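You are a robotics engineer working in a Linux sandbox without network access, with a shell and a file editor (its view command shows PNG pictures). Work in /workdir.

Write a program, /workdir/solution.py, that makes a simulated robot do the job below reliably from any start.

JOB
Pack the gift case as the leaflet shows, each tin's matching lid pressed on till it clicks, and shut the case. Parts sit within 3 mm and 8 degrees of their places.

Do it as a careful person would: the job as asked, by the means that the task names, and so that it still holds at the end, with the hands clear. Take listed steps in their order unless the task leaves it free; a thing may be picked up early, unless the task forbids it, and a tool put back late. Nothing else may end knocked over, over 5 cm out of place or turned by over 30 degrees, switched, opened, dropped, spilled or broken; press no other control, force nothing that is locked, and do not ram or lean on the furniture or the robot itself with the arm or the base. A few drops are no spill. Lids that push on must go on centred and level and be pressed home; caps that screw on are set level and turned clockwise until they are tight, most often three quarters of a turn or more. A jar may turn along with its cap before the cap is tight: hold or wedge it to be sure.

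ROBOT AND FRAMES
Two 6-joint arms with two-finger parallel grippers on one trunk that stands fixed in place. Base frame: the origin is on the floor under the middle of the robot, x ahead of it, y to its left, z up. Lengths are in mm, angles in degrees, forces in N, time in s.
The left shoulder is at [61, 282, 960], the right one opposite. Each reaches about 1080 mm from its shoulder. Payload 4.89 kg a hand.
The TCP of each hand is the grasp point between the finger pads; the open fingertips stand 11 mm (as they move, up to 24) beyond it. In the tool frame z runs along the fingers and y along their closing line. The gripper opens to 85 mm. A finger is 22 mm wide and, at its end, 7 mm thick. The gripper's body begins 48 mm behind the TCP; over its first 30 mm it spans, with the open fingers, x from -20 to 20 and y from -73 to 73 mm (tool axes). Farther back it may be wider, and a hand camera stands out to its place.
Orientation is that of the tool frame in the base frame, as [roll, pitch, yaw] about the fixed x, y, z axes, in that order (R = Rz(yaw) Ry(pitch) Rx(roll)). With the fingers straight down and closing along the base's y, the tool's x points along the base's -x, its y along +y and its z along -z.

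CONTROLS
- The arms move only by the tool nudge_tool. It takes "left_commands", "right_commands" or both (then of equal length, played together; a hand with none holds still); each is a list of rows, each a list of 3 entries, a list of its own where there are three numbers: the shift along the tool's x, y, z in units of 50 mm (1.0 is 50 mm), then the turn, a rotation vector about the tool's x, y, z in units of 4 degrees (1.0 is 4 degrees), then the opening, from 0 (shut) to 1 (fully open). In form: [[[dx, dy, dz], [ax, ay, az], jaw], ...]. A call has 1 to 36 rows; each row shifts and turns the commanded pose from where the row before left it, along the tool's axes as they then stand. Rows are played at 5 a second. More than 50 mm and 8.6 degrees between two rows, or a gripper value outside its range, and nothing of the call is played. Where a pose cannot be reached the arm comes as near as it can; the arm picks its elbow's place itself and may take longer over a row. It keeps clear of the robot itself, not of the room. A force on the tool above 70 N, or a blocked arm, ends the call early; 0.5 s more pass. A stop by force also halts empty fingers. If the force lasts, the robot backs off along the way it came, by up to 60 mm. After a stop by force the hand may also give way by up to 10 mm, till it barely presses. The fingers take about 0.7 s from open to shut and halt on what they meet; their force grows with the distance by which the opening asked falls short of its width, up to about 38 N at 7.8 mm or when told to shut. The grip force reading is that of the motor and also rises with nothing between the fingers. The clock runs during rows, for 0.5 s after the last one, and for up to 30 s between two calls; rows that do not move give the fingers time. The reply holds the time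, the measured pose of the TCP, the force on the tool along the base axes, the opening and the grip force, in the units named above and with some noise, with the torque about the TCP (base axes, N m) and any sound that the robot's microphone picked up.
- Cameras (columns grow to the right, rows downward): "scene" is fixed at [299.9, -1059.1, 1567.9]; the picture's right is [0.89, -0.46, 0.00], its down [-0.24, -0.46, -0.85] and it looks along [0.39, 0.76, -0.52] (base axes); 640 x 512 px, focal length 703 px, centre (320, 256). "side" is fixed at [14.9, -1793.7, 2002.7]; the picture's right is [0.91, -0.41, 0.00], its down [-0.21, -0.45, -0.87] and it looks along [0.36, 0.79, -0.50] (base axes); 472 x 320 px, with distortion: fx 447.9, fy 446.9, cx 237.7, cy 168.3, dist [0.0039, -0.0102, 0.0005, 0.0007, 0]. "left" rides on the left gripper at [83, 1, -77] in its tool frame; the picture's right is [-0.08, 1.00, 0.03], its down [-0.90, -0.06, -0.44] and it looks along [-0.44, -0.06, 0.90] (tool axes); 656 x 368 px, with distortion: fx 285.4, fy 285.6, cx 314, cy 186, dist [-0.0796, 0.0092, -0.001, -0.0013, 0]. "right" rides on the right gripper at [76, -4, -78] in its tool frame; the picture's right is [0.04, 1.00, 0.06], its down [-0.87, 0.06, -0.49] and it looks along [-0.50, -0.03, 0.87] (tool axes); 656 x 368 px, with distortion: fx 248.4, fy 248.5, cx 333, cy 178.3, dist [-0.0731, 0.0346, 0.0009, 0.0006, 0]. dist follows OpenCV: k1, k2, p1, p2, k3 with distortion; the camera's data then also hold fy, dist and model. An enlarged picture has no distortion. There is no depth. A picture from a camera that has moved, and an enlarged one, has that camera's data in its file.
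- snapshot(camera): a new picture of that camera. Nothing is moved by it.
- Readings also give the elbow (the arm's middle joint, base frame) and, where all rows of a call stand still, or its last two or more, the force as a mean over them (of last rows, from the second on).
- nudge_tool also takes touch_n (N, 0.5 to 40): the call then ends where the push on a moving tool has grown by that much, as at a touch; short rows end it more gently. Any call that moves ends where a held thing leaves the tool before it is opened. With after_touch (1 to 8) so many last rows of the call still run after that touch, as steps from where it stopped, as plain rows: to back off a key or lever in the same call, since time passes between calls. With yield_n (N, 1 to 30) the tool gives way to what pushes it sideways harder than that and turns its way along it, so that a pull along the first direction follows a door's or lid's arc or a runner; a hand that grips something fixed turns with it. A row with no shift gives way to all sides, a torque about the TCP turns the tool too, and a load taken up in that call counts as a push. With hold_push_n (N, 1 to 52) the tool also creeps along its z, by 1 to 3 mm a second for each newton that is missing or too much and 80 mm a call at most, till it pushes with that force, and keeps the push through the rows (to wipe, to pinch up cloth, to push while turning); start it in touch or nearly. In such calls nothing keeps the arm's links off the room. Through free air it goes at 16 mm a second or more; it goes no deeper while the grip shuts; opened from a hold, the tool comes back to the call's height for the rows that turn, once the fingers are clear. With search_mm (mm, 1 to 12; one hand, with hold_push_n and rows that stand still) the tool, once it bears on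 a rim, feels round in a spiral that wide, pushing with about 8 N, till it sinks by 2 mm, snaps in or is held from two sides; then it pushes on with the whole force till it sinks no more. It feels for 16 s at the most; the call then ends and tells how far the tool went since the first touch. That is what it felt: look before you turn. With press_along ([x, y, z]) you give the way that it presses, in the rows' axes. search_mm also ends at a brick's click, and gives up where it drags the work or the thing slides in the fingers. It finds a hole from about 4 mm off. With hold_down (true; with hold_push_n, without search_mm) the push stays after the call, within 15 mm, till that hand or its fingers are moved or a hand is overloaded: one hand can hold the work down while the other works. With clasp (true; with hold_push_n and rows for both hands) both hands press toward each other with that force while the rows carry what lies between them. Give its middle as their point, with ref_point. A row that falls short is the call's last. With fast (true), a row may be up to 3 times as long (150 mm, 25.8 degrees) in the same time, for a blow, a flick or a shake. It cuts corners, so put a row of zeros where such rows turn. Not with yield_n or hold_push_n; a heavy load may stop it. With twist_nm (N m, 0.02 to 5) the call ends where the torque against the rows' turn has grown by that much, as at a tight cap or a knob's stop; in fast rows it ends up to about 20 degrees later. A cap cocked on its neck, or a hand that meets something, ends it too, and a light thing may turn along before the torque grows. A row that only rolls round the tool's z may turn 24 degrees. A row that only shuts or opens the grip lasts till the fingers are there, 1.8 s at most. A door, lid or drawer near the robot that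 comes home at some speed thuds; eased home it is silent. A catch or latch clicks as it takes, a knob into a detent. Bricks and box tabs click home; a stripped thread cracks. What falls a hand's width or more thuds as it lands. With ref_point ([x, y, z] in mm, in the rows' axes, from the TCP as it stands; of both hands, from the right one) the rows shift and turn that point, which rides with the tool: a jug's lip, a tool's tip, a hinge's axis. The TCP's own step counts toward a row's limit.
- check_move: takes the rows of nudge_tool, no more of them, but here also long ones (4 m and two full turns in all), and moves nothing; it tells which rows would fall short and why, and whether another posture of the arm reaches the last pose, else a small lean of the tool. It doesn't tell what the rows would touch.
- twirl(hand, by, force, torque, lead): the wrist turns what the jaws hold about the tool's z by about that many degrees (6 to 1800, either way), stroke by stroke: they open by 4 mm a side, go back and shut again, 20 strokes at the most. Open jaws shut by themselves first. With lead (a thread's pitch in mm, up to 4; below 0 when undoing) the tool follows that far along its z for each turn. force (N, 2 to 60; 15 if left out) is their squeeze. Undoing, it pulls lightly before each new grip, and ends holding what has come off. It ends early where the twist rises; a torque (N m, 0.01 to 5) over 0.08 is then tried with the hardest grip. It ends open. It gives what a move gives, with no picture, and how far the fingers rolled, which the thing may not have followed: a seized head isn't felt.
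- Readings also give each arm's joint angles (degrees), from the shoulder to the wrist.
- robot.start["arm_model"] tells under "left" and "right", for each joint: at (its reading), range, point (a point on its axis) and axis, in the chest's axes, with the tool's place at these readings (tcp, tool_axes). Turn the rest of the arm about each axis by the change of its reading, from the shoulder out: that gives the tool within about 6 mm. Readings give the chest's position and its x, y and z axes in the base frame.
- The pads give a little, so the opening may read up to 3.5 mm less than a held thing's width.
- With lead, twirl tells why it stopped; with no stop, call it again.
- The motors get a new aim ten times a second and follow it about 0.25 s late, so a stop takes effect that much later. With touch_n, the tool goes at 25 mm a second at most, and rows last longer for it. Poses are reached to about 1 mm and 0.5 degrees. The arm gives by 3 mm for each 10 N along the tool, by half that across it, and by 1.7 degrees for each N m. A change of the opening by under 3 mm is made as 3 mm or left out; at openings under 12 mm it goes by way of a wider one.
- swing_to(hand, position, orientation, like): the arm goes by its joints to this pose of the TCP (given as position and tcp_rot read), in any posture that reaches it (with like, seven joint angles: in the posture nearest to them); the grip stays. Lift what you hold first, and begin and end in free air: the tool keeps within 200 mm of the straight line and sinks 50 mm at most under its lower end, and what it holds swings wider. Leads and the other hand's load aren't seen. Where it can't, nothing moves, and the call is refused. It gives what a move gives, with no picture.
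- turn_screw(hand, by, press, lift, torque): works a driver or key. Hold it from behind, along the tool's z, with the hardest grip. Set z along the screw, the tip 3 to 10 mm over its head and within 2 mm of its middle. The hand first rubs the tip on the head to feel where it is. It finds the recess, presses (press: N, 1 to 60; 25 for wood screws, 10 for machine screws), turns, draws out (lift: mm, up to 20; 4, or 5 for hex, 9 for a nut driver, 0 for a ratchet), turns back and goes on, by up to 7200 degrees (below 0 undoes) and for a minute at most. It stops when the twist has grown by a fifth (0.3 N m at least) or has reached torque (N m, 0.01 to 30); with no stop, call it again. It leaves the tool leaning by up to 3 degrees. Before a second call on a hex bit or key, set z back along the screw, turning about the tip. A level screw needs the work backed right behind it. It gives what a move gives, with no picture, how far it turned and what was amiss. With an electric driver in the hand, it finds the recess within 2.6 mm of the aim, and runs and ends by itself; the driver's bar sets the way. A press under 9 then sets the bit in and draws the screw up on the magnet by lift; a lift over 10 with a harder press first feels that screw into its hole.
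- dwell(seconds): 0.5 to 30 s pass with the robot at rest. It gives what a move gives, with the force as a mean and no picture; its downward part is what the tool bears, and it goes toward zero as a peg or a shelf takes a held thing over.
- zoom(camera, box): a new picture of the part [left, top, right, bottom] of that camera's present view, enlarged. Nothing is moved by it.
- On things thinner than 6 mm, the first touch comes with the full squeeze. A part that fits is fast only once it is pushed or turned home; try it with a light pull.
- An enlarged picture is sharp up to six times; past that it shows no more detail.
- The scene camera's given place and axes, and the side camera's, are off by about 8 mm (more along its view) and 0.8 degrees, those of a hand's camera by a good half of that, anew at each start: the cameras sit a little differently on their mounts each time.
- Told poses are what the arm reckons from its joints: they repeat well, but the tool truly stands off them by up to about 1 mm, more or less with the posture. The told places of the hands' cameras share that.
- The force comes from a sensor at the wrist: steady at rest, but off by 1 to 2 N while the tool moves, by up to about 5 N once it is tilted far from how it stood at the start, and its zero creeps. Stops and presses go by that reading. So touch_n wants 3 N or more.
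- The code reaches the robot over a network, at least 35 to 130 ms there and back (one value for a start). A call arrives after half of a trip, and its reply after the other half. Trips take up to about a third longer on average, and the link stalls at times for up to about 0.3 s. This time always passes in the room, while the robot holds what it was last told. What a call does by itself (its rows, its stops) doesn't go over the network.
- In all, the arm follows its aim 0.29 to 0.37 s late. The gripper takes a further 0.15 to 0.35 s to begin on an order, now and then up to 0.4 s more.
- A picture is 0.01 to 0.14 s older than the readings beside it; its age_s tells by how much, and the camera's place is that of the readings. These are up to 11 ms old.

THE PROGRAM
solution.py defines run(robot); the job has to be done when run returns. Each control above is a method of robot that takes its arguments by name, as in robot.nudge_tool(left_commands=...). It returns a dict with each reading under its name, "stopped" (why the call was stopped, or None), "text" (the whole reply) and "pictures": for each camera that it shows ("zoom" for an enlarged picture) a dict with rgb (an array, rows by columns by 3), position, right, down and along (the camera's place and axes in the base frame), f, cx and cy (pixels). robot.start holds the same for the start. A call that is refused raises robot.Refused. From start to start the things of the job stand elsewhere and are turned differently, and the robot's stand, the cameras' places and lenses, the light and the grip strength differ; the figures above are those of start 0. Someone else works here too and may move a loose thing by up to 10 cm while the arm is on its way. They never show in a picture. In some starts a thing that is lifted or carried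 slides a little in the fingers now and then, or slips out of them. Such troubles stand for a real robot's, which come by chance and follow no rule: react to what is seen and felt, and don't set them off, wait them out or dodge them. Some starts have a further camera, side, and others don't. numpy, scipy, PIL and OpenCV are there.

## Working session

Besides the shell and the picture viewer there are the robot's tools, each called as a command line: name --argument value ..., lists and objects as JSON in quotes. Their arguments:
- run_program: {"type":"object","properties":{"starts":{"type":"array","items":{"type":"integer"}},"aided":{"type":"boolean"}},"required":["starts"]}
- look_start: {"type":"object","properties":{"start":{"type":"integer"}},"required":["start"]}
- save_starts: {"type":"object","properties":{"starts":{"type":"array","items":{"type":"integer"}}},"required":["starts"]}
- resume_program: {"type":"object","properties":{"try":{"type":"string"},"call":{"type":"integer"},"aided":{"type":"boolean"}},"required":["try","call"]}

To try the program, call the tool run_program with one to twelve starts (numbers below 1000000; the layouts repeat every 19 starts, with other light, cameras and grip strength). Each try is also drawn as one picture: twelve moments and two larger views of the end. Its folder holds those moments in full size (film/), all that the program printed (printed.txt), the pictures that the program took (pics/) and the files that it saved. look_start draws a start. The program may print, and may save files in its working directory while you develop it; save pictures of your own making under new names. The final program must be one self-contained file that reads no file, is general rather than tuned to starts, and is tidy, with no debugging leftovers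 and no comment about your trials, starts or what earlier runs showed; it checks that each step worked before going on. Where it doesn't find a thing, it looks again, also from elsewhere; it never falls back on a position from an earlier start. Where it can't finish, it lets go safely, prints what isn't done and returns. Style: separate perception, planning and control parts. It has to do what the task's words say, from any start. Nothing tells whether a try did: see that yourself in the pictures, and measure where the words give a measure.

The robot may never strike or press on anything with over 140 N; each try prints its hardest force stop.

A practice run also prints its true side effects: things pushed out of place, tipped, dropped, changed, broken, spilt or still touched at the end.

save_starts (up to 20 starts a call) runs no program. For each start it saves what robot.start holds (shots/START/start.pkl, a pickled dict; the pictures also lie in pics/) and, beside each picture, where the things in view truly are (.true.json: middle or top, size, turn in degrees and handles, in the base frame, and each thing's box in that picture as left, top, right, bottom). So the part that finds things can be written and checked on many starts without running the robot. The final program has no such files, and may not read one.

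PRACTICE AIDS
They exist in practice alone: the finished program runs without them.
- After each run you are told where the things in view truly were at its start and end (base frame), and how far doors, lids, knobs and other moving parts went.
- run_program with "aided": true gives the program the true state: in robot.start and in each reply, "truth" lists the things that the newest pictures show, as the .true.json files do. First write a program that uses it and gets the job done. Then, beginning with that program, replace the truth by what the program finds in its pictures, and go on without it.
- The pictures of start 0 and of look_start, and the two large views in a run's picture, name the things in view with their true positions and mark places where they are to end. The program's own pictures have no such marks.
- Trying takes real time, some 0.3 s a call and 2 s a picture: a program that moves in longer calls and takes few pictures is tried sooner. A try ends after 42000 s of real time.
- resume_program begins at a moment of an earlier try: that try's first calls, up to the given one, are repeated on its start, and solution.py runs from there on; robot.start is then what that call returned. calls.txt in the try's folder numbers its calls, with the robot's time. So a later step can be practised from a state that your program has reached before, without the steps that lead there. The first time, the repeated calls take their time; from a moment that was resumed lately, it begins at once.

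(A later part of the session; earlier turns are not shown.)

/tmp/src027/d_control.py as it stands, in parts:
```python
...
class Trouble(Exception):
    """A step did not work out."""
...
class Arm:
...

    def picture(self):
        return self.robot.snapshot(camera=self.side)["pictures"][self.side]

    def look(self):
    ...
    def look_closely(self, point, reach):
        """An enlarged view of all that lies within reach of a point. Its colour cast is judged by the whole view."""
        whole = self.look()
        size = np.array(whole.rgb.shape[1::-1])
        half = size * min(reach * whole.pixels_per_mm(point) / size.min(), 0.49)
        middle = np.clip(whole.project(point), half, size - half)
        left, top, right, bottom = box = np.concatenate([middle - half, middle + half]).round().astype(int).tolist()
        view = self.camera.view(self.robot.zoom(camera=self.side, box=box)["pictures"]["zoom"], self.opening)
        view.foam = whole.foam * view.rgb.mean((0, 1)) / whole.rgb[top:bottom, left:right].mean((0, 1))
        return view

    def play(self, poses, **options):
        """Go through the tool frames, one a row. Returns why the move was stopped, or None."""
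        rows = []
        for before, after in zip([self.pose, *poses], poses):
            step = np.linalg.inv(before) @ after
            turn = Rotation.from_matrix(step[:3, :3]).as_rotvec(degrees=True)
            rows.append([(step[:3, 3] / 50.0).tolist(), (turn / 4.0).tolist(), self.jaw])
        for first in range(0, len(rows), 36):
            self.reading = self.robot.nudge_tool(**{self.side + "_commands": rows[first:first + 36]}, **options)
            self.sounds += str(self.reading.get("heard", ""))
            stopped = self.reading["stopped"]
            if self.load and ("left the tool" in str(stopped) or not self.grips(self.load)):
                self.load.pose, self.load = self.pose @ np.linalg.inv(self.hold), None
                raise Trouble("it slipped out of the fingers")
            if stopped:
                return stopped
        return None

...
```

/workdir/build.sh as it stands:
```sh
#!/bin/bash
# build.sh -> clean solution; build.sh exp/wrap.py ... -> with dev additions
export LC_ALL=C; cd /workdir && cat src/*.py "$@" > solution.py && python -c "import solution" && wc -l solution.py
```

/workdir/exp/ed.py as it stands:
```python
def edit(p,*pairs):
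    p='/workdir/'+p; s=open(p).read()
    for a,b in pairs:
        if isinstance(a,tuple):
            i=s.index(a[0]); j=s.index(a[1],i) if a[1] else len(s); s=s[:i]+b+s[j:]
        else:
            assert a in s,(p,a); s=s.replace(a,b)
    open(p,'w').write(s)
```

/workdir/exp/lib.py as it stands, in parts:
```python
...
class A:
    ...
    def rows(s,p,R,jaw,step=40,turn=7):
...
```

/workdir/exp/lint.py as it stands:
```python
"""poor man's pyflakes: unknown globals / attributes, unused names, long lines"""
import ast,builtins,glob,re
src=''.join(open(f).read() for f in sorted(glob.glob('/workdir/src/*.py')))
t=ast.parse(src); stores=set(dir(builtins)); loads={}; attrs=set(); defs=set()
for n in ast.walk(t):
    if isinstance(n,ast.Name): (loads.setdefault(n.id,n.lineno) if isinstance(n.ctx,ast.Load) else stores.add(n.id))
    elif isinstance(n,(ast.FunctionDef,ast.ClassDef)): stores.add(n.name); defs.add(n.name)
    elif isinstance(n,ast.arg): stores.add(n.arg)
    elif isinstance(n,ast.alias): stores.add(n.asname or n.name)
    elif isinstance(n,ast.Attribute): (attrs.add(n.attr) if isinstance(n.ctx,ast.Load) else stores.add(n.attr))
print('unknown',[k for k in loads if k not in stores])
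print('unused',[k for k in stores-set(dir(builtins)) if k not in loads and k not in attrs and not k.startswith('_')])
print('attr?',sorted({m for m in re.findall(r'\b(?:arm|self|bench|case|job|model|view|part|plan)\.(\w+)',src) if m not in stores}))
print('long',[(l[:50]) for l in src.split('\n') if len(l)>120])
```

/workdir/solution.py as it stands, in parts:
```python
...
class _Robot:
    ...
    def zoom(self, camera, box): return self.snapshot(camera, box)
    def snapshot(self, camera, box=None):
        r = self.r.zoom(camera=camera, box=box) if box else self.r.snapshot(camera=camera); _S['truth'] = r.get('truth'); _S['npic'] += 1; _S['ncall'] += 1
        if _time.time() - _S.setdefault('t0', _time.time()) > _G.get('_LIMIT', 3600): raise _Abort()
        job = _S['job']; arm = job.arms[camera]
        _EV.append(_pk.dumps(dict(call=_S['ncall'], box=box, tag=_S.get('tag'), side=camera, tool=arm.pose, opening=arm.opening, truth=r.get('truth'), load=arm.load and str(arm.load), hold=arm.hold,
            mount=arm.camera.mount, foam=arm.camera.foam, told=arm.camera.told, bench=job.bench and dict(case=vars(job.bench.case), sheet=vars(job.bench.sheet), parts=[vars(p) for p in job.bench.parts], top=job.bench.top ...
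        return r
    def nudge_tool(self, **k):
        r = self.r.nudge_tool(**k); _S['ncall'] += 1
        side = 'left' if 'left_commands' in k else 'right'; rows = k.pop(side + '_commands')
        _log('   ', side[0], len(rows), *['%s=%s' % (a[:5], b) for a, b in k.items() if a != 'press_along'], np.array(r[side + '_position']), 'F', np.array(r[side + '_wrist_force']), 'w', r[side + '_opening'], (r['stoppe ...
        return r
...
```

run_program --starts '[129,124]'

```text
start 129: the program ran to its end; ended at 776 s after 315 calls; force stops 0; side effects: none; picture: runs/030_start129/film.png
truly, at the start (base frame, mm): gift case middle [781.0, -65.0, 748.0], turned -2.0 degrees; gift tin middle [980.0, 52.0, 757.0], turned -9.0 degrees; gift tin middle [817.0, -212.0, 757.0], turned 99.0 degrees; gift tin middle [955.0, 185.0, 757.0], turned -5.0 degrees; gift tin middle [805.0, 205.0, 757.0], turned 176.0 degrees; gift tin middle [917.0, 296.0, 757.0], turned -16.0 degrees; tea infuser middle [708.0, 268.0, 756.0], turned 91.0 degrees; sand timer middle [708.0, 193.0, 759.0], turned 96.0 degrees; bamboo scoop middle [832.0, -404.0, 743.0], turned 30.0 degrees; gift tin lid middle [695.0, -235.0, 739.0], turned 97.0 degrees; gift tin lid middle [890.0, -277.0, 739.0], turned -175.0 degrees; gift tin lid middle [636.0, -372.0, 739.0], turned 86.0 degrees; gift tin lid middle [621.0, -243.0, 739.0], turned -103.0 degrees; gift tin lid middle [716.0, -456.0, 739.0], turned 63.0 degrees; gift case lid middle [788.0, 98.0, 849.0], turned to 110.0 degrees (shut 0.0, open 110.0)
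truly, at the end (base frame, mm): gift case middle [782.0, -64.0, 748.0], turned -2.0 degrees; gift tin middle [715.0, 0.0, 764.0], turned -2.0 degrees; gift tin middle [783.0, -4.0, 764.0], turned 136.0 degrees; gift tin middle [853.0, -7.0, 764.0], turned 73.0 degrees; gift tin middle [711.0, -69.0, 764.0], turned -166.0 degrees; gift tin middle [781.0, -73.0, 764.0], turned -119.0 degrees; tea infuser middle [851.0, -76.0, 763.0], turned 39.0 degrees; sand timer middle [854.0, -136.0, 766.0], turned 124.0 degrees; bamboo scoop middle [747.0, -132.0, 763.0], turned -3.0 degrees; gift tin lid middle [715.0, 0.0, 784.0], turned 146.0 degrees; gift tin lid middle [783.0, -4.0, 784.0], turned -127.0 degrees; gift tin lid middle [853.0, -7.0, 784.0], turned 143.0 degrees; gift tin lid middle [711.0, -69.0, 784.0], turned -105.0 degrees; gift tin lid middle [781.0, -73.0, 784.0], turned 120.0 degrees
truly, parts that move: gift case lid turns from 0 (shut) to 110 (open) degrees: 110 at the start, -0 to 110 on the way, -0 at the end
The white tin: it is not where it should be.
The case is packed and shut.
calls 315 pics 74 real 710 cpu 141 mem 346

start 124: the program ran to its end; ended at 691 s after 292 calls; force stops 0; side effects: none; picture: runs/030_start124/film.png
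truly, at the start (base frame, mm): gift case middle [838.0, -64.0, 748.0], turned -4.0 degrees; gift tin middle [768.0, 383.0, 757.0], turned 74.0 degrees; gift tin middle [696.0, 106.0, 757.0], turned 107.0 degrees; gift tin middle [690.0, 283.0, 757.0], turned -126.0 degrees; gift tin middle [822.0, 280.0, 757.0], turned -67.0 degrees; gift tin middle [1023.0, 183.0, 757.0], turned -111.0 degrees; tea infuser middle [911.0, 330.0, 756.0], turned -1.0 degrees; sand timer middle [768.0, 144.0, 759.0], turned 21.0 degrees; bamboo scoop middle [628.0, -366.0, 743.0], turned -89.0 degrees; gift tin lid middle [756.0, -221.0, 741.0], turned -104.0 degrees; gift tin lid middle [650.0, -85.0, 741.0], turned -6.0 degrees; gift tin lid middle [645.0, 61.0, 741.0], turned -115.0 degrees; gift tin lid middle [596.0, -155.0, 741.0], turned -122.0 degrees; gift tin lid middle [832.0, -250.0, 741.0], turned -49.0 degrees; gift case lid middle [849.0, 82.0, 839.0], turned to 110.0 degrees (shut 0.0, open 110.0)
truly, at the end (base frame, mm): gift case middle [839.0, -64.0, 748.0], turned -4.0 degrees; gift tin middle [781.0, -5.0, 762.0], turned -170.0 degrees; gift tin middle [843.0, -10.0, 762.0], turned -168.0 degrees; gift tin middle [905.0, -15.0, 762.0], turned -91.0 degrees; gift tin middle [776.0, -68.0, 762.0], turned -91.0 degrees; gift tin middle [839.0, -72.0, 762.0], turned 165.0 degrees; tea infuser middle [901.0, -77.0, 761.0], turned -55.0 degrees; sand timer middle [902.0, -132.0, 764.0], turned 116.0 degrees; bamboo scoop middle [806.0, -125.0, 761.0], turned 176.0 degrees; gift tin lid middle [781.0, -5.0, 781.0], turned -68.0 degrees; gift tin lid middle [843.0, -10.0, 781.0], turned 19.0 degrees; gift tin lid middle [905.0, -15.0, 781.0], turned -100.0 degrees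; gift tin lid middle [776.0, -68.0, 781.0], turned -127.0 degrees; gift tin lid middle [839.0, -72.0, 781.0], turned -3.0 degrees
truly, parts that move: gift case lid turns from 0 (shut) to 110 (open) degrees: 110 at the start, -0 to 110 on the way, -0 at the end
The case is packed and shut.
calls 292 pics 64 real 620 cpu 105 mem 346
```

View /workdir/runs/030_start129/film.png

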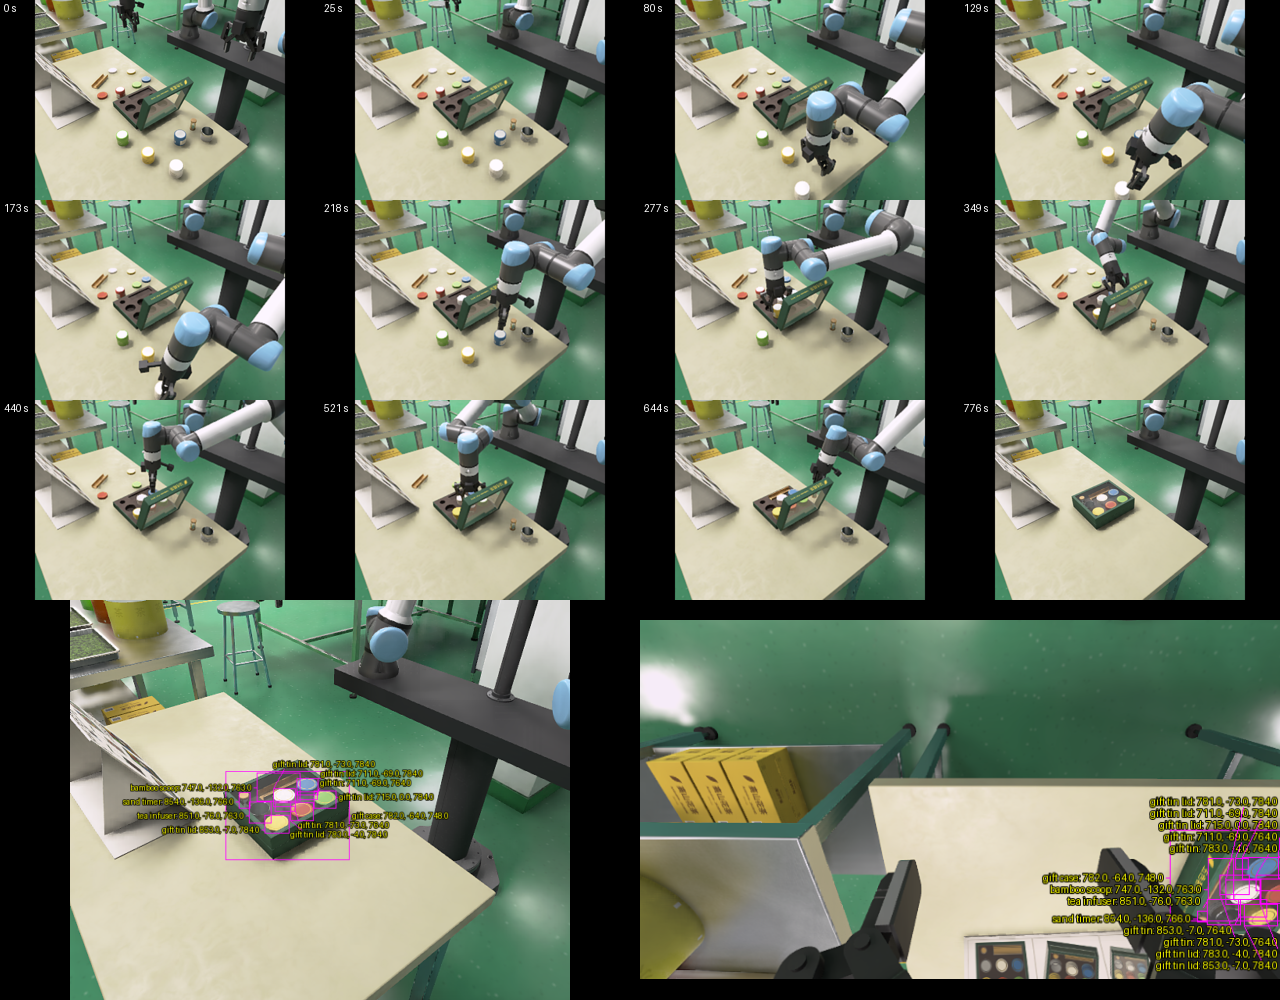

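```bash
cd /workdir; ls runs/030_start129 runs/030_start129/film; cat runs/030_start129/printed.txt; grep -n -B6 -A12 TROUBLE runs/030_start129/log.txt | cut -c1-200
```

```text
runs/030_start129:
calls.txt
ev.pkl
film
film.png
log.txt
pics
printed.txt
solution.py

runs/030_start129/film:
00_0s.png
01_25s.png
02_80s.png
03_129s.png
04_173s.png
05_218s.png
06_277s.png
07_349s.png
08_440s.png
09_521s.png
10_644s.png
11_776s.png
The white tin: it is not where it should be.
The case is packed and shut.
calls 315 pics 74 real 710 cpu 141 mem 346
34-22/8     l 2 [ 430.5  570.3 1081.3] F [0.  0.  0.4] w 64.40  
35-23/8     l 21 [919.1 296.  862. ] F [-0.1 -0.1  0.6] w 64.40  
36-24/9 seen is_there white tin 0.51 [-0.   0.1  0. ] [0. 0. 0.]
37-25/9     l 2 [918.8 294.7 863. ] F [0.3 0.  0.1] w 64.40  
38-26/9     l 17 touch=6.0 [918.7 294.9 783.1] F [0.3 0.2 0.4] w 64.40  
39-27/10 seen is_there white tin 0.07 [-1.2 -1.   0. ] [0. 0. 0.]
40:27/10 TROUBLE it is not where it should be
41-27/10 WITHDRAW
42-28/10     l 3 [918.7 294.9 817.1] F [0.  0.3 0.1] w 64.40  
43-28/10 FIND white tin
44-29/10     l 5 [918.7 294.9 865.8] F [ 0.5  0.  -0.4] w 64.40  
45-30/10     l 12 [906.9 288.9 979.3] F [-0.1 -0.1 -0.1] w 64.40  
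46-31/10     l 2 [906.9 289.  979.2] F [ 0.1 -0.1  0.1] w 85.10  
47-33/11     l 19 [910.6 271.5 979.3] F [0.  0.2 0.4] w 85.10  
48-34/12 on_bench white tin 0.57 [1011.7  324.2  757.6] [ 0.  0. -1.]
49-34/12 on_bench white tin 0.31 [1017.1  329.9  757.5] [-0.6  0.8  0. ]
50-34/12 on_things white tin 0.24 [808.5 212.3 808.3] [ 0.  0. -1.]
51-34/12 on_things white tin 0.34 [802.5 198.6 799.1] [0.4 0.8 0.3]
52-35/12     l 19 [986.7 342.  875.9] F [0.2 0.  0.6] w 85.10  
```

```bash
cd /workdir/exp && export OMP_NUM_THREADS=1 OPENBLAS_NUM_THREADS=1 && python - <<'E'
from ed import edit
edit('src/d_control.py',
('''    def picture(self):
        return self.robot.snapshot(camera=self.side)["pictures"][self.side]
''','''    def call(self, control, **arguments):
        try:
            return control(**arguments)
        except self.robot.Refused as refusal:
            raise Trouble(f"the robot refused a call ({refusal})") from refusal

    def picture(self):
        return self.call(self.robot.snapshot, camera=self.side)["pictures"][self.side]
'''),
('''self.robot.zoom(camera=self.side, box=box)["pictures"]["zoom"], self.opening)''',
 '''self.call(self.robot.zoom, camera=self.side, box=box)["pictures"]["zoom"], self.opening)'''),
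('''            self.reading = self.robot.nudge_tool(**{self.side + "_commands": rows[first:first + 36]}, **options)
''','''            commands = {self.side + "_commands": rows[first:first + 36]}
            self.reading = self.call(self.robot.nudge_tool, **commands, **options)
'''))
E
cd .. && ./build.sh && python exp/lint.py && W=200 exp/mk 0 0 16 && grep -n "open(\|pickle\|import os\|start [0-9]\|TODO\|print(" solution.py; tail -15 solution.py; cp solution.py exp/final_031.py; rm -rf /tmp/src031; cp -r src /tmp/src031; md5sum solution.py
```

```text
2191 solution.py
unknown ['refusal', 'trouble']
unused ['run']
attr? []
long []
0 ok 174 1548 31s
16 ok 190 2095 50s
1247:        blocked = [(b, a) for a, b in zip(way, way[1:]) if not is_open(a, b)]
1765:        print(f"{subject}: {trouble}.")
2071:            print(f"The {lid} was pressed down hard, but no click was heard.")
2121:                print(f"The {part}: {trouble}.")
2191:    print("Not done: " + "; ".join(job.undone()) + "." if job.undone() else "The case is packed and shut.")
            return ["nothing is packed"]
        loose = [f"the {part} is not packed" for part in self.bench.parts if not part.packed]
        return loose if self.is_shut else [*loose, "the case is not shut"]


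def run(robot):
    job = Job(robot)
    with noting("The job"):
        job.do()
    if job.bench:
        job.withdraw()
    for arm in job.arms.values():
        with noting("Parking"):
            job.park(arm)
    print("Not done: " + "; ".join(job.undone()) + "." if job.undone() else "The case is packed and shut.")
32b027967aaee03fa5469b71f52bef6b  solution.py
```

run_program --starts '[200,201,202,203,204]'

```text
start 200: the program ran to its end; ended at 790 s after 318 calls; force stops 0; side effects: none; picture: runs/031_start200/film.png
truly, at the start (base frame, mm): gift case middle [838.0, -64.0, 748.0], turned -4.0 degrees; gift tin middle [768.0, 383.0, 757.0], turned 74.0 degrees; gift tin middle [696.0, 106.0, 757.0], turned 107.0 degrees; gift tin middle [690.0, 283.0, 757.0], turned -126.0 degrees; gift tin middle [822.0, 280.0, 757.0], turned -67.0 degrees; gift tin middle [1023.0, 183.0, 757.0], turned -111.0 degrees; tea infuser middle [911.0, 330.0, 756.0], turned -1.0 degrees; sand timer middle [768.0, 144.0, 759.0], turned 21.0 degrees; bamboo scoop middle [628.0, -366.0, 743.0], turned -89.0 degrees; gift tin lid middle [756.0, -221.0, 741.0], turned -104.0 degrees; gift tin lid middle [650.0, -85.0, 741.0], turned -6.0 degrees; gift tin lid middle [645.0, 61.0, 741.0], turned -115.0 degrees; gift tin lid middle [596.0, -155.0, 741.0], turned -122.0 degrees; gift tin lid middle [832.0, -250.0, 741.0], turned -49.0 degrees; gift case lid middle [849.0, 82.0, 839.0], turned to 110.0 degrees (shut 0.0, open 110.0)
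truly, at the end (base frame, mm): gift case middle [839.0, -64.0, 748.0], turned -4.0 degrees; gift tin middle [781.0, -6.0, 762.0], turned -171.0 degrees; gift tin middle [843.0, -10.0, 762.0], turned -80.0 degrees; gift tin middle [905.0, -15.0, 762.0], turned -101.0 degrees; gift tin middle [776.0, -68.0, 762.0], turned -92.0 degrees; gift tin middle [838.0, -72.0, 762.0], turned -173.0 degrees; tea infuser middle [901.0, -77.0, 761.0], turned -55.0 degrees; sand timer middle [901.0, -132.0, 764.0], turned 116.0 degrees; bamboo scoop middle [807.0, -124.0, 761.0], turned -4.0 degrees; gift tin lid middle [781.0, -6.0, 781.0], turned -68.0 degrees; gift tin lid middle [843.0, -10.0, 781.0], turned 20.0 degrees; gift tin lid middle [905.0, -15.0, 781.0], turned -99.0 degrees; gift tin lid middle [776.0, -68.0, 781.0], turned -126.0 degrees; gift tin lid middle [838.0, -72.0, 781.0], turned -42.0 degrees
truly, parts that move: gift case lid turns from 0 (shut) to 110 (open) degrees: 110 at the start, -0 to 110 on the way, -0 at the end
The white lid: it is not where it should be.
The case is packed and shut.

start 201: the program ran to its end; ended at 718 s after 308 calls; force stops 0; side effects: none; picture: runs/031_start201/film.png
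truly, at the start (base frame, mm): gift case middle [786.0, 6.0, 759.0], turned -98.0 degrees; gift tin middle [679.0, 395.0, 768.0], turned 44.0 degrees; gift tin middle [853.0, 287.0, 768.0], turned -27.0 degrees; gift tin middle [872.0, 150.0, 768.0], turned 174.0 degrees; gift tin middle [775.0, 228.0, 768.0], turned 63.0 degrees; gift tin middle [905.0, 253.0, 768.0], turned -78.0 degrees; tea infuser middle [669.0, 183.0, 767.0], turned 137.0 degrees; sand timer middle [627.0, 62.0, 770.0], turned 61.0 degrees; bamboo scoop middle [878.0, -264.0, 754.0], turned 80.0 degrees; gift tin lid middle [615.0, -317.0, 751.0], turned 91.0 degrees; gift tin lid middle [700.0, -281.0, 751.0], turned 141.0 degrees; gift tin lid middle [612.0, -115.0, 751.0], turned -58.0 degrees; gift tin lid middle [634.0, -235.0, 751.0], turned 11.0 degrees; gift tin lid middle [747.0, -146.0, 751.0], turned 2.0 degrees
truly, at the end (base frame, mm): gift case middle [786.0, 6.0, 759.0], turned -98.0 degrees; gift tin middle [854.0, 65.0, 774.0], turned -4.0 degrees; gift tin middle [845.0, -2.0, 774.0], turned -74.0 degrees; gift tin middle [835.0, -68.0, 774.0], turned 157.0 degrees; gift tin middle [787.0, 73.0, 774.0], turned 15.0 degrees; gift tin middle [779.0, 7.0, 774.0], turned -98.0 degrees; tea infuser middle [770.0, -60.0, 773.0], turned 89.0 degrees; sand timer middle [711.0, -58.0, 776.0], turned 53.0 degrees; bamboo scoop middle [725.0, 46.0, 773.0], turned 83.0 degrees; gift tin lid middle [854.0, 65.0, 794.0], turned 134.0 degrees; gift tin lid middle [845.0, -2.0, 794.0], turned 94.0 degrees; gift tin lid middle [835.0, -68.0, 794.0], turned -46.0 degrees; gift tin lid middle [787.0, 73.0, 794.0], turned -6.0 degrees; gift tin lid middle [779.0, 7.0, 794.0], turned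 -16.0 degrees
truly, parts that move: gift case lid turns from 0 (shut) to 110 (open) degrees: 110 at the start, -0 to 110 on the way, -0 at the end
The white lid: it is not where it should be.
The case is packed and shut.

start 202: the program ran to its end; ended at 730 s after 306 calls; force stops 0; side effects: none; picture: runs/031_start202/film.png
truly, at the start (base frame, mm): gift case middle [761.0, -220.0, 755.0], turned 155.0 degrees; gift tin middle [1006.0, -255.0, 763.0], turned 83.0 degrees; gift tin middle [873.0, 62.0, 763.0], turned 56.0 degrees; gift tin middle [759.0, 161.0, 763.0], turned 90.0 degrees; gift tin middle [818.0, -63.0, 763.0], turned 149.0 degrees; gift tin middle [1012.0, 6.0, 763.0], turned 7.0 degrees; tea infuser middle [649.0, -109.0, 763.0], turned 51.0 degrees; sand timer middle [713.0, -31.0, 765.0], turned -174.0 degrees; bamboo scoop middle [690.0, -457.0, 751.0], turned -140.0 degrees; gift tin lid middle [630.0, -303.0, 748.0], turned 87.0 degrees; gift tin lid middle [876.0, -490.0, 748.0], turned 68.0 degrees; gift tin lid middle [541.0, -600.0, 748.0], turned -6.0 degrees; gift tin lid middle [697.0, -553.0, 748.0], turned 10.0 degrees; gift tin lid middle [899.0, -361.0, 748.0], turned 82.0 degrees; gift case lid middle [701.0, -350.0, 844.0], turned to 110.0 degrees (shut 0.0, open 110.0)
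truly, at the end (base frame, mm): gift case middle [762.0, -221.0, 755.0], turned 155.0 degrees; gift tin middle [795.0, -296.0, 769.0], turned 7.0 degrees; gift tin middle [739.0, -270.0, 769.0], turned -39.0 degrees; gift tin middle [683.0, -244.0, 769.0], turned -5.0 degrees; gift tin middle [821.0, -240.0, 769.0], turned 135.0 degrees; gift tin middle [765.0, -214.0, 769.0], turned -58.0 degrees; tea infuser middle [709.0, -188.0, 768.0], turned 46.0 degrees; sand timer middle [726.0, -138.0, 771.0], turned 172.0 degrees; bamboo scoop middle [812.0, -178.0, 768.0], turned 155.0 degrees; gift tin lid middle [795.0, -296.0, 787.0], turned -39.0 degrees; gift tin lid middle [739.0, -270.0, 787.0], turned 3.0 degrees; gift tin lid middle [683.0, -244.0, 787.0], turned -41.0 degrees; gift tin lid middle [821.0, -240.0, 787.0], turned 46.0 degrees; gift tin lid middle [765.0, -214.0, 787.0], turned 117.0 degrees
truly, parts that move: gift case lid turns from 0 (shut) to 110 (open) degrees: 110 at the start, -0 to 110 on the way, -0 at the end
The case is packed and shut.

start 203: the program ran to its end; ended at 780 s after 329 calls; force stops 0; side effects: none; picture: runs/031_start203/film.png
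truly, at the start (base frame, mm): gift case middle [891.0, 98.0, 753.0], turned 164.0 degrees; gift tin middle [730.0, 489.0, 762.0], turned -122.0 degrees; gift tin middle [684.0, 42.0, 762.0], turned 167.0 degrees; gift tin middle [905.0, 451.0, 762.0], turned -119.0 degrees; gift tin middle [676.0, 256.0, 762.0], turned -124.0 degrees; gift tin middle [980.0, 264.0, 762.0], turned 43.0 degrees; tea infuser middle [663.0, 502.0, 761.0], turned 119.0 degrees; sand timer middle [750.0, 422.0, 765.0], turned -164.0 degrees; bamboo scoop middle [941.0, -220.0, 748.0], turned -51.0 degrees; gift tin lid middle [793.0, -246.0, 745.0], turned 105.0 degrees; gift tin lid middle [687.0, -154.0, 745.0], turned 96.0 degrees; gift tin lid middle [684.0, -39.0, 745.0], turned -32.0 degrees; gift tin lid middle [718.0, -240.0, 745.0], turned -82.0 degrees; gift tin lid middle [717.0, 139.0, 745.0], turned -131.0 degrees; gift case lid middle [848.0, -58.0, 854.0], turned to 110.0 degrees (shut 0.0, open 110.0)
truly, at the end (base frame, mm): gift case middle [892.0, 98.0, 753.0], turned 165.0 degrees; gift tin middle [943.0, 21.0, 769.0], turned 163.0 degrees; gift tin middle [876.0, 38.0, 769.0], turned 112.0 degrees; gift tin middle [808.0, 57.0, 769.0], turned 145.0 degrees; gift tin middle [961.0, 87.0, 769.0], turned 1.0 degrees; gift tin middle [893.0, 106.0, 769.0], turned 27.0 degrees; tea infuser middle [827.0, 123.0, 768.0], turned 124.0 degrees; sand timer middle [837.0, 183.0, 771.0], turned -178.0 degrees; bamboo scoop middle [940.0, 155.0, 768.0], turned 165.0 degrees; gift tin lid middle [943.0, 21.0, 789.0], turned 39.0 degrees; gift tin lid middle [876.0, 38.0, 789.0], turned 60.0 degrees; gift tin lid middle [808.0, 57.0, 789.0], turned -147.0 degrees; gift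 tin lid middle [961.0, 87.0, 789.0], turned -158.0 degrees; gift tin lid middle [893.0, 106.0, 789.0], turned -97.0 degrees
truly, parts that move: gift case lid turns from 0 (shut) to 110 (open) degrees: 110 at the start, -0 to 110 on the way, -0 at the end
The green tin: it is not where it should be.
The case is packed and shut.

start 204: the program ran to its end; ended at 701 s after 316 calls; force stops 0; side effects: none; picture: runs/031_start204/film.png
truly, at the start (base frame, mm): gift case middle [852.0, 404.0, 757.0], turned -71.0 degrees; gift tin middle [627.0, 498.0, 767.0], turned 37.0 degrees; gift tin middle [780.0, 616.0, 767.0], turned -76.0 degrees; gift tin middle [723.0, 235.0, 767.0], turned -145.0 degrees; gift tin middle [750.0, 732.0, 767.0], turned -41.0 degrees; gift tin middle [769.0, 178.0, 767.0], turned 29.0 degrees; tea infuser middle [683.0, 399.0, 766.0], turned 46.0 degrees; sand timer middle [530.0, 430.0, 769.0], turned 162.0 degrees; bamboo scoop middle [935.0, 52.0, 752.0], turned 169.0 degrees; gift tin lid middle [870.0, 136.0, 749.0], turned -8.0 degrees; gift tin lid middle [660.0, 1.0, 749.0], turned 10.0 degrees; gift tin lid middle [862.0, -49.0, 749.0], turned -31.0 degrees; gift tin lid middle [704.0, -81.0, 749.0], turned -93.0 degrees; gift tin lid middle [661.0, 169.0, 749.0], turned -171.0 degrees
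truly, at the end (base frame, mm): gift case middle [853.0, 404.0, 757.0], turned -71.0 degrees; gift tin middle [886.0, 487.0, 773.0], turned -5.0 degrees; gift tin middle [908.0, 424.0, 773.0], turned -127.0 degrees; gift tin middle [930.0, 362.0, 773.0], turned -155.0 degrees; gift tin middle [823.0, 466.0, 773.0], turned -91.0 degrees; gift tin middle [846.0, 402.0, 773.0], turned 49.0 degrees; tea infuser middle [866.0, 338.0, 772.0], turned 6.0 degrees; sand timer middle [814.0, 314.0, 775.0], turned 142.0 degrees; bamboo scoop middle [780.0, 412.0, 772.0], turned -70.0 degrees; gift tin lid middle [886.0, 487.0, 793.0], turned -18.0 degrees; gift tin lid middle [908.0, 424.0, 793.0], turned 13.0 degrees; gift tin lid middle [930.0, 362.0, 793.0], turned -32.0 degrees; gift tin lid middle [823.0, 466.0, 793.0], turned -89.0 degrees; gift tin lid middle [846.0, 402.0, 793.0], turned 179.0 degrees
truly, parts that move: gift case lid turns from 0 (shut) to 110 (open) degrees: 110 at the start, -0 to 110 on the way, -0 at the end
The red lid: it slipped out of the fingers.
The case is packed and shut.
```

run_program --starts '[205,206,207,208,209,210,211]'

```text
start 205: the program ran to its end; ended at 885 s after 338 calls; force stops 0; side effects: none; picture: runs/032_start205/film.png
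truly, at the start (base frame, mm): gift case middle [781.0, -65.0, 748.0], turned -2.0 degrees; gift tin middle [980.0, 52.0, 757.0], turned -9.0 degrees; gift tin middle [817.0, -212.0, 757.0], turned 99.0 degrees; gift tin middle [955.0, 185.0, 757.0], turned -5.0 degrees; gift tin middle [805.0, 205.0, 757.0], turned 176.0 degrees; gift tin middle [917.0, 296.0, 757.0], turned -16.0 degrees; tea infuser middle [708.0, 268.0, 756.0], turned 91.0 degrees; sand timer middle [708.0, 193.0, 759.0], turned 96.0 degrees; bamboo scoop middle [832.0, -404.0, 743.0], turned 30.0 degrees; gift tin lid middle [695.0, -235.0, 739.0], turned 97.0 degrees; gift tin lid middle [890.0, -277.0, 739.0], turned -175.0 degrees; gift tin lid middle [636.0, -372.0, 739.0], turned 86.0 degrees; gift tin lid middle [621.0, -243.0, 739.0], turned -103.0 degrees; gift tin lid middle [716.0, -456.0, 739.0], turned 63.0 degrees; gift case lid middle [788.0, 98.0, 849.0], turned to 110.0 degrees (shut 0.0, open 110.0)
truly, at the end (base frame, mm): gift case middle [782.0, -64.0, 748.0], turned -2.0 degrees; gift tin middle [716.0, 0.0, 764.0], turned -1.0 degrees; gift tin middle [785.0, -4.0, 764.0], turned 148.0 degrees; gift tin middle [854.0, -6.0, 764.0], turned 66.0 degrees; gift tin middle [714.0, -69.0, 764.0], turned -167.0 degrees; gift tin middle [783.0, -72.0, 764.0], turned -39.0 degrees; tea infuser middle [853.0, -75.0, 763.0], turned 39.0 degrees; sand timer middle [855.0, -137.0, 766.0], turned 128.0 degrees; bamboo scoop middle [749.0, -131.0, 763.0], turned -3.0 degrees; gift tin lid middle [716.0, 0.0, 784.0], turned 145.0 degrees; gift tin lid middle [785.0, -4.0, 784.0], turned -127.0 degrees; gift tin lid middle [854.0, -6.0, 784.0], turned 143.0 degrees; gift tin lid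 middle [714.0, -69.0, 784.0], turned -105.0 degrees; gift tin lid middle [783.0, -72.0, 784.0], turned 111.0 degrees
truly, parts that move: gift case lid turns from 0 (shut) to 110 (open) degrees: 110 at the start, -0 to 110 on the way, -0 at the end
The wooden timer: it slipped out of the fingers.
The case is packed and shut.

start 206: the program ran to its end; ended at 819 s after 338 calls; force stops 0; side effects: none; picture: runs/032_start206/film.png
truly, at the start (base frame, mm): gift case middle [880.0, 117.0, 751.0], turned 91.0 degrees; gift tin middle [887.0, 447.0, 760.0], turned 78.0 degrees; gift tin middle [675.0, 443.0, 760.0], turned 95.0 degrees; gift tin middle [672.0, 233.0, 760.0], turned -142.0 degrees; gift tin middle [681.0, 125.0, 760.0], turned 11.0 degrees; gift tin middle [828.0, 321.0, 760.0], turned 100.0 degrees; tea infuser middle [714.0, 352.0, 759.0], turned 121.0 degrees; sand timer middle [926.0, 368.0, 762.0], turned 141.0 degrees; bamboo scoop middle [980.0, -224.0, 746.0], turned -139.0 degrees; gift tin lid middle [1003.0, -69.0, 743.0], turned 163.0 degrees; gift tin lid middle [726.0, -109.0, 743.0], turned 90.0 degrees; gift tin lid middle [888.0, -311.0, 743.0], turned 103.0 degrees; gift tin lid middle [804.0, -223.0, 743.0], turned 16.0 degrees; gift tin lid middle [690.0, -14.0, 743.0], turned -66.0 degrees; gift case lid middle [725.0, 115.0, 847.0], turned to 110.0 degrees (shut 0.0, open 110.0)
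truly, at the end (base frame, mm): gift case middle [880.0, 116.0, 751.0], turned 91.0 degrees; gift tin middle [823.0, 49.0, 766.0], turned -71.0 degrees; gift tin middle [822.0, 116.0, 766.0], turned -54.0 degrees; gift tin middle [821.0, 180.0, 766.0], turned -15.0 degrees; gift tin middle [888.0, 51.0, 766.0], turned 51.0 degrees; gift tin middle [888.0, 115.0, 766.0], turned 90.0 degrees; tea infuser middle [887.0, 181.0, 765.0], turned 58.0 degrees; sand timer middle [945.0, 188.0, 768.0], turned -129.0 degrees; bamboo scoop middle [946.0, 86.0, 765.0], turned -90.0 degrees; gift tin lid middle [823.0, 49.0, 785.0], turned -87.0 degrees; gift tin lid middle [822.0, 116.0, 785.0], turned 160.0 degrees; gift tin lid middle [821.0, 180.0, 785.0], turned -158.0 degrees; gift tin lid middle [888.0, 51.0, 785.0], turned -7.0 degrees; gift tin lid middle [888.0, 115.0, 785.0], turned -36.0 degrees
truly, parts that move: gift case lid turns from 0 (shut) to 110 (open) degrees: 110 at the start, -0 to 110 on the way, -0 at the end
The blue lid: it is not where it should be.
The case is packed and shut.

start 207: the program ran to its end; ended at 828 s after 348 calls; force stops 0; side effects: none; picture: runs/032_start207/film.png
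truly, at the start (base frame, mm): gift case middle [710.0, -180.0, 745.0], turned -179.0 degrees; gift tin middle [702.0, 246.0, 755.0], turned 122.0 degrees; gift tin middle [767.0, 149.0, 755.0], turned 173.0 degrees; gift tin middle [953.0, 105.0, 755.0], turned -67.0 degrees; gift tin middle [630.0, 67.0, 755.0], turned -101.0 degrees; gift tin middle [685.0, 114.0, 755.0], turned 77.0 degrees; tea infuser middle [904.0, -26.0, 753.0], turned -136.0 degrees; sand timer middle [888.0, 53.0, 757.0], turned 20.0 degrees; bamboo scoop middle [842.0, -420.0, 740.0], turned 80.0 degrees; gift tin lid middle [676.0, -416.0, 737.0], turned -127.0 degrees; gift tin lid middle [770.0, -563.0, 737.0], turned 145.0 degrees; gift tin lid middle [893.0, -205.0, 737.0], turned -104.0 degrees; gift tin lid middle [615.0, -469.0, 737.0], turned 76.0 degrees; gift tin lid middle [582.0, -353.0, 737.0], turned -125.0 degrees; gift case lid middle [715.0, -344.0, 847.0], turned to 110.0 degrees (shut 0.0, open 110.0)
truly, at the end (base frame, mm): gift case middle [711.0, -180.0, 745.0], turned -179.0 degrees; gift tin middle [783.0, -239.0, 761.0], turned 50.0 degrees; gift tin middle [713.0, -240.0, 761.0], turned 135.0 degrees; gift tin middle [643.0, -242.0, 761.0], turned -113.0 degrees; gift tin middle [781.0, -169.0, 761.0], turned -120.0 degrees; gift tin middle [712.0, -171.0, 761.0], turned 58.0 degrees; tea infuser middle [641.0, -172.0, 760.0], turned 5.0 degrees; sand timer middle [633.0, -111.0, 763.0], turned 11.0 degrees; bamboo scoop middle [740.0, -108.0, 760.0], turned 2.0 degrees; gift tin lid middle [783.0, -239.0, 782.0], turned 134.0 degrees; gift tin lid middle [713.0, -240.0, 782.0], turned 119.0 degrees; gift tin lid middle [643.0, -242.0, 782.0], turned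 -172.0 degrees; gift tin lid middle [781.0, -169.0, 782.0], turned 142.0 degrees; gift tin lid middle [712.0, -171.0, 782.0], turned -114.0 degrees
truly, parts that move: gift case lid turns from 0 (shut) to 110 (open) degrees: 110 at the start, -0 to 110 on the way, -0 at the end
The yellow tin: it slipped out of the fingers.
The green tin: it is not where it should be.
The case is packed and shut.

start 208: the program ran to its end; ended at 778 s after 339 calls; force stops 0; side effects: none; picture: runs/032_start208/film.png
truly, at the start (base frame, mm): gift case middle [755.0, -64.0, 743.0], turned -99.0 degrees; gift tin middle [865.0, 102.0, 752.0], turned 123.0 degrees; gift tin middle [1042.0, 122.0, 752.0], turned -76.0 degrees; gift tin middle [815.0, 237.0, 752.0], turned -128.0 degrees; gift tin middle [803.0, 118.0, 752.0], turned 94.0 degrees; gift tin middle [667.0, 329.0, 752.0], turned 180.0 degrees; tea infuser middle [731.0, 285.0, 751.0], turned 154.0 degrees; sand timer middle [640.0, 131.0, 754.0], turned -21.0 degrees; bamboo scoop middle [750.0, -459.0, 738.0], turned -126.0 degrees; gift tin lid middle [665.0, -412.0, 735.0], turned -54.0 degrees; gift tin lid middle [645.0, -295.0, 735.0], turned -47.0 degrees; gift tin lid middle [785.0, -275.0, 735.0], turned 45.0 degrees; gift tin lid middle [570.0, -389.0, 735.0], turned -55.0 degrees; gift tin lid middle [649.0, -226.0, 735.0], turned -90.0 degrees; gift case lid middle [911.0, -90.0, 842.0], turned to 110.0 degrees (shut 0.0, open 110.0); leaflet middle [1015.0, -484.0, 869.0], turned -101.0 degrees
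truly, at the end (base frame, mm): gift case middle [756.0, -64.0, 743.0], turned -99.0 degrees; gift tin middle [826.0, -8.0, 758.0], turned 83.0 degrees; gift tin middle [815.0, -75.0, 758.0], turned -35.0 degrees; gift tin middle [804.0, -140.0, 758.0], turned -152.0 degrees; gift tin middle [759.0, 4.0, 758.0], turned 54.0 degrees; gift tin middle [749.0, -63.0, 758.0], turned 150.0 degrees; tea infuser middle [738.0, -130.0, 757.0], turned 105.0 degrees; sand timer middle [678.0, -126.0, 761.0], turned -40.0 degrees; bamboo scoop middle [695.0, -23.0, 757.0], turned -99.0 degrees; gift tin lid middle [826.0, -8.0, 779.0], turned -13.0 degrees; gift tin lid middle [815.0, -75.0, 779.0], turned -60.0 degrees; gift tin lid middle [804.0, -140.0, 779.0], turned 75.0 degrees; gift tin lid middle [759.0, 4.0, 779.0], turned -5.0 degrees; gift tin lid middle [749.0, -63.0, 779.0], turned -89.0 degrees
truly, parts that move: gift case lid turns from 0 (shut) to 110 (open) degrees: 110 at the start, -0 to 110 on the way, -0 at the end
The yellow tin: it does not go into its place.
The red lid: it is not where it should be.
The case is packed and shut.

start 209: the program ran to its end; ended at 682 s after 301 calls; force stops 0; side effects: none; picture: runs/032_start209/film.png
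truly, at the start (base frame, mm): gift case middle [762.0, 146.0, 750.0], turned -83.0 degrees; gift tin middle [811.0, 369.0, 758.0], turned -20.0 degrees; gift tin middle [960.0, 460.0, 758.0], turned 31.0 degrees; gift tin middle [694.0, -20.0, 758.0], turned -128.0 degrees; gift tin middle [667.0, 355.0, 758.0], turned 7.0 degrees; gift tin middle [821.0, 479.0, 758.0], turned -15.0 degrees; tea infuser middle [889.0, 359.0, 757.0], turned -79.0 degrees; sand timer middle [626.0, 193.0, 760.0], turned -8.0 degrees; bamboo scoop middle [797.0, -148.0, 745.0], turned 23.0 degrees; gift tin lid middle [731.0, -267.0, 742.0], turned -71.0 degrees; gift tin lid middle [684.0, -145.0, 742.0], turned 102.0 degrees; gift tin lid middle [829.0, -53.0, 742.0], turned -129.0 degrees; gift tin lid middle [913.0, 18.0, 742.0], turned -124.0 degrees; gift tin lid middle [908.0, -161.0, 742.0], turned -179.0 degrees; gift case lid middle [907.0, 163.0, 841.0], turned to 110.0 degrees (shut 0.0, open 110.0)
truly, at the end (base frame, mm): gift case middle [762.0, 146.0, 750.0], turned -83.0 degrees; gift tin middle [810.0, 214.0, 764.0], turned -63.0 degrees; gift tin middle [817.0, 152.0, 764.0], turned 62.0 degrees; gift tin middle [825.0, 90.0, 764.0], turned -132.0 degrees; gift tin middle [748.0, 208.0, 764.0], turned -37.0 degrees; gift tin middle [755.0, 145.0, 764.0], turned -39.0 degrees; tea infuser middle [762.0, 83.0, 763.0], turned -132.0 degrees; sand timer middle [709.0, 71.0, 766.0], turned -8.0 degrees; bamboo scoop middle [698.0, 167.0, 763.0], turned 96.0 degrees; gift tin lid middle [810.0, 214.0, 783.0], turned 13.0 degrees; gift tin lid middle [817.0, 152.0, 783.0], turned 98.0 degrees; gift tin lid middle [825.0, 90.0, 783.0], turned -142.0 degrees; gift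 tin lid middle [748.0, 208.0, 783.0], turned -148.0 degrees; gift tin lid middle [755.0, 145.0, 783.0], turned 137.0 degrees
truly, parts that move: gift case lid turns from 0 (shut) to 110 (open) degrees: 110 at the start, -0 to 110 on the way, -0 at the end
The red tin: it is not where it should be.
The case is packed and shut.

start 210: the program ran to its end; ended at 627 s after 285 calls; force stops 0; side effects: none; picture: runs/032_start210/film.png
truly, at the start (base frame, mm): gift case middle [787.0, 166.0, 750.0], turned -74.0 degrees; gift tin middle [874.0, 493.0, 758.0], turned -68.0 degrees; gift tin middle [573.0, 454.0, 758.0], turned 132.0 degrees; gift tin middle [656.0, 354.0, 758.0], turned -78.0 degrees; gift tin middle [588.0, 371.0, 758.0], turned -143.0 degrees; gift tin middle [651.0, 538.0, 758.0], turned -58.0 degrees; tea infuser middle [760.0, 427.0, 757.0], turned 101.0 degrees; sand timer middle [875.0, 555.0, 760.0], turned -102.0 degrees; bamboo scoop middle [853.0, -19.0, 745.0], turned 115.0 degrees; gift tin lid middle [668.0, 59.0, 742.0], turned 9.0 degrees; gift tin lid middle [863.0, -248.0, 742.0], turned -7.0 degrees; gift tin lid middle [614.0, 251.0, 742.0], turned -37.0 degrees; gift tin lid middle [678.0, -140.0, 742.0], turned -159.0 degrees; gift tin lid middle [810.0, -160.0, 742.0], turned 60.0 degrees
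truly, at the end (base frame, mm): gift case middle [788.0, 166.0, 750.0], turned -74.0 degrees; gift tin middle [823.0, 240.0, 764.0], turned -122.0 degrees; gift tin middle [840.0, 180.0, 764.0], turned 88.0 degrees; gift tin middle [858.0, 121.0, 764.0], turned -102.0 degrees; gift tin middle [763.0, 224.0, 764.0], turned -176.0 degrees; gift tin middle [780.0, 163.0, 764.0], turned -92.0 degrees; tea infuser middle [798.0, 103.0, 763.0], turned 57.0 degrees; sand timer middle [747.0, 82.0, 766.0], turned -136.0 degrees; bamboo scoop middle [719.0, 175.0, 763.0], turned 106.0 degrees; gift tin lid middle [823.0, 240.0, 783.0], turned 5.0 degrees; gift tin lid middle [840.0, 180.0, 783.0], turned 49.0 degrees; gift tin lid middle [858.0, 121.0, 783.0], turned -61.0 degrees; gift tin lid middle [763.0, 224.0, 783.0], turned -163.0 degrees; gift tin lid middle [780.0, 163.0, 783.0], turned 105.0 degrees
truly, parts that move: gift case lid turns from 0 (shut) to 110 (open) degrees: 110 at the start, -0 to 110 on the way, -0 at the end
The case is packed and shut.

start 211: the program ran to its end; ended at 881 s after 355 calls; force stops 0; side effects: none; picture: runs/032_start211/film.png
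truly, at the start (base frame, mm): gift case middle [783.0, 77.0, 746.0], turned -96.0 degrees; gift tin middle [812.0, 453.0, 754.0], turned 12.0 degrees; gift tin middle [847.0, 224.0, 754.0], turned 172.0 degrees; gift tin middle [634.0, 414.0, 754.0], turned -112.0 degrees; gift tin middle [996.0, 308.0, 754.0], turned -172.0 degrees; gift tin middle [944.0, 175.0, 754.0], turned -87.0 degrees; tea infuser middle [641.0, 233.0, 753.0], turned -42.0 degrees; sand timer middle [738.0, 293.0, 756.0], turned -51.0 degrees; bamboo scoop middle [865.0, -86.0, 741.0], turned 159.0 degrees; gift tin lid middle [733.0, -304.0, 738.0], turned 71.0 degrees; gift tin lid middle [825.0, -437.0, 738.0], turned 103.0 degrees; gift tin lid middle [907.0, -251.0, 738.0], turned -113.0 degrees; gift tin lid middle [780.0, -136.0, 738.0], turned -76.0 degrees; gift tin lid middle [674.0, -68.0, 738.0], turned -45.0 degrees
truly, at the end (base frame, mm): gift case middle [783.0, 77.0, 746.0], turned -96.0 degrees; gift tin middle [845.0, 133.0, 760.0], turned -43.0 degrees; gift tin middle [838.0, 72.0, 760.0], turned 126.0 degrees; gift tin middle [831.0, 10.0, 760.0], turned -158.0 degrees; gift tin middle [782.0, 141.0, 760.0], turned 2.0 degrees; gift tin middle [775.0, 78.0, 760.0], turned -103.0 degrees; tea infuser middle [770.0, 16.0, 759.0], turned -128.0 degrees; sand timer middle [714.0, 15.0, 762.0], turned -78.0 degrees; bamboo scoop middle [725.0, 112.0, 759.0], turned -96.0 degrees; gift tin lid middle [845.0, 133.0, 779.0], turned 106.0 degrees; gift tin lid middle [838.0, 72.0, 779.0], turned 147.0 degrees; gift tin lid middle [831.0, 10.0, 779.0], turned -159.0 degrees; gift tin lid middle [782.0, 141.0, 779.0], turned -103.0 degrees; gift tin lid middle [775.0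, 78.0, 779.0], turned -58.0 degrees
truly, parts that move: gift case lid turns from 0 (shut) to 110 (open) degrees: 110 at the start, -0 to 110 on the way, -0 at the end
The white tin: it does not go into its place.
The wooden scoop: it is not where it should be.
The case is packed and shut.
```

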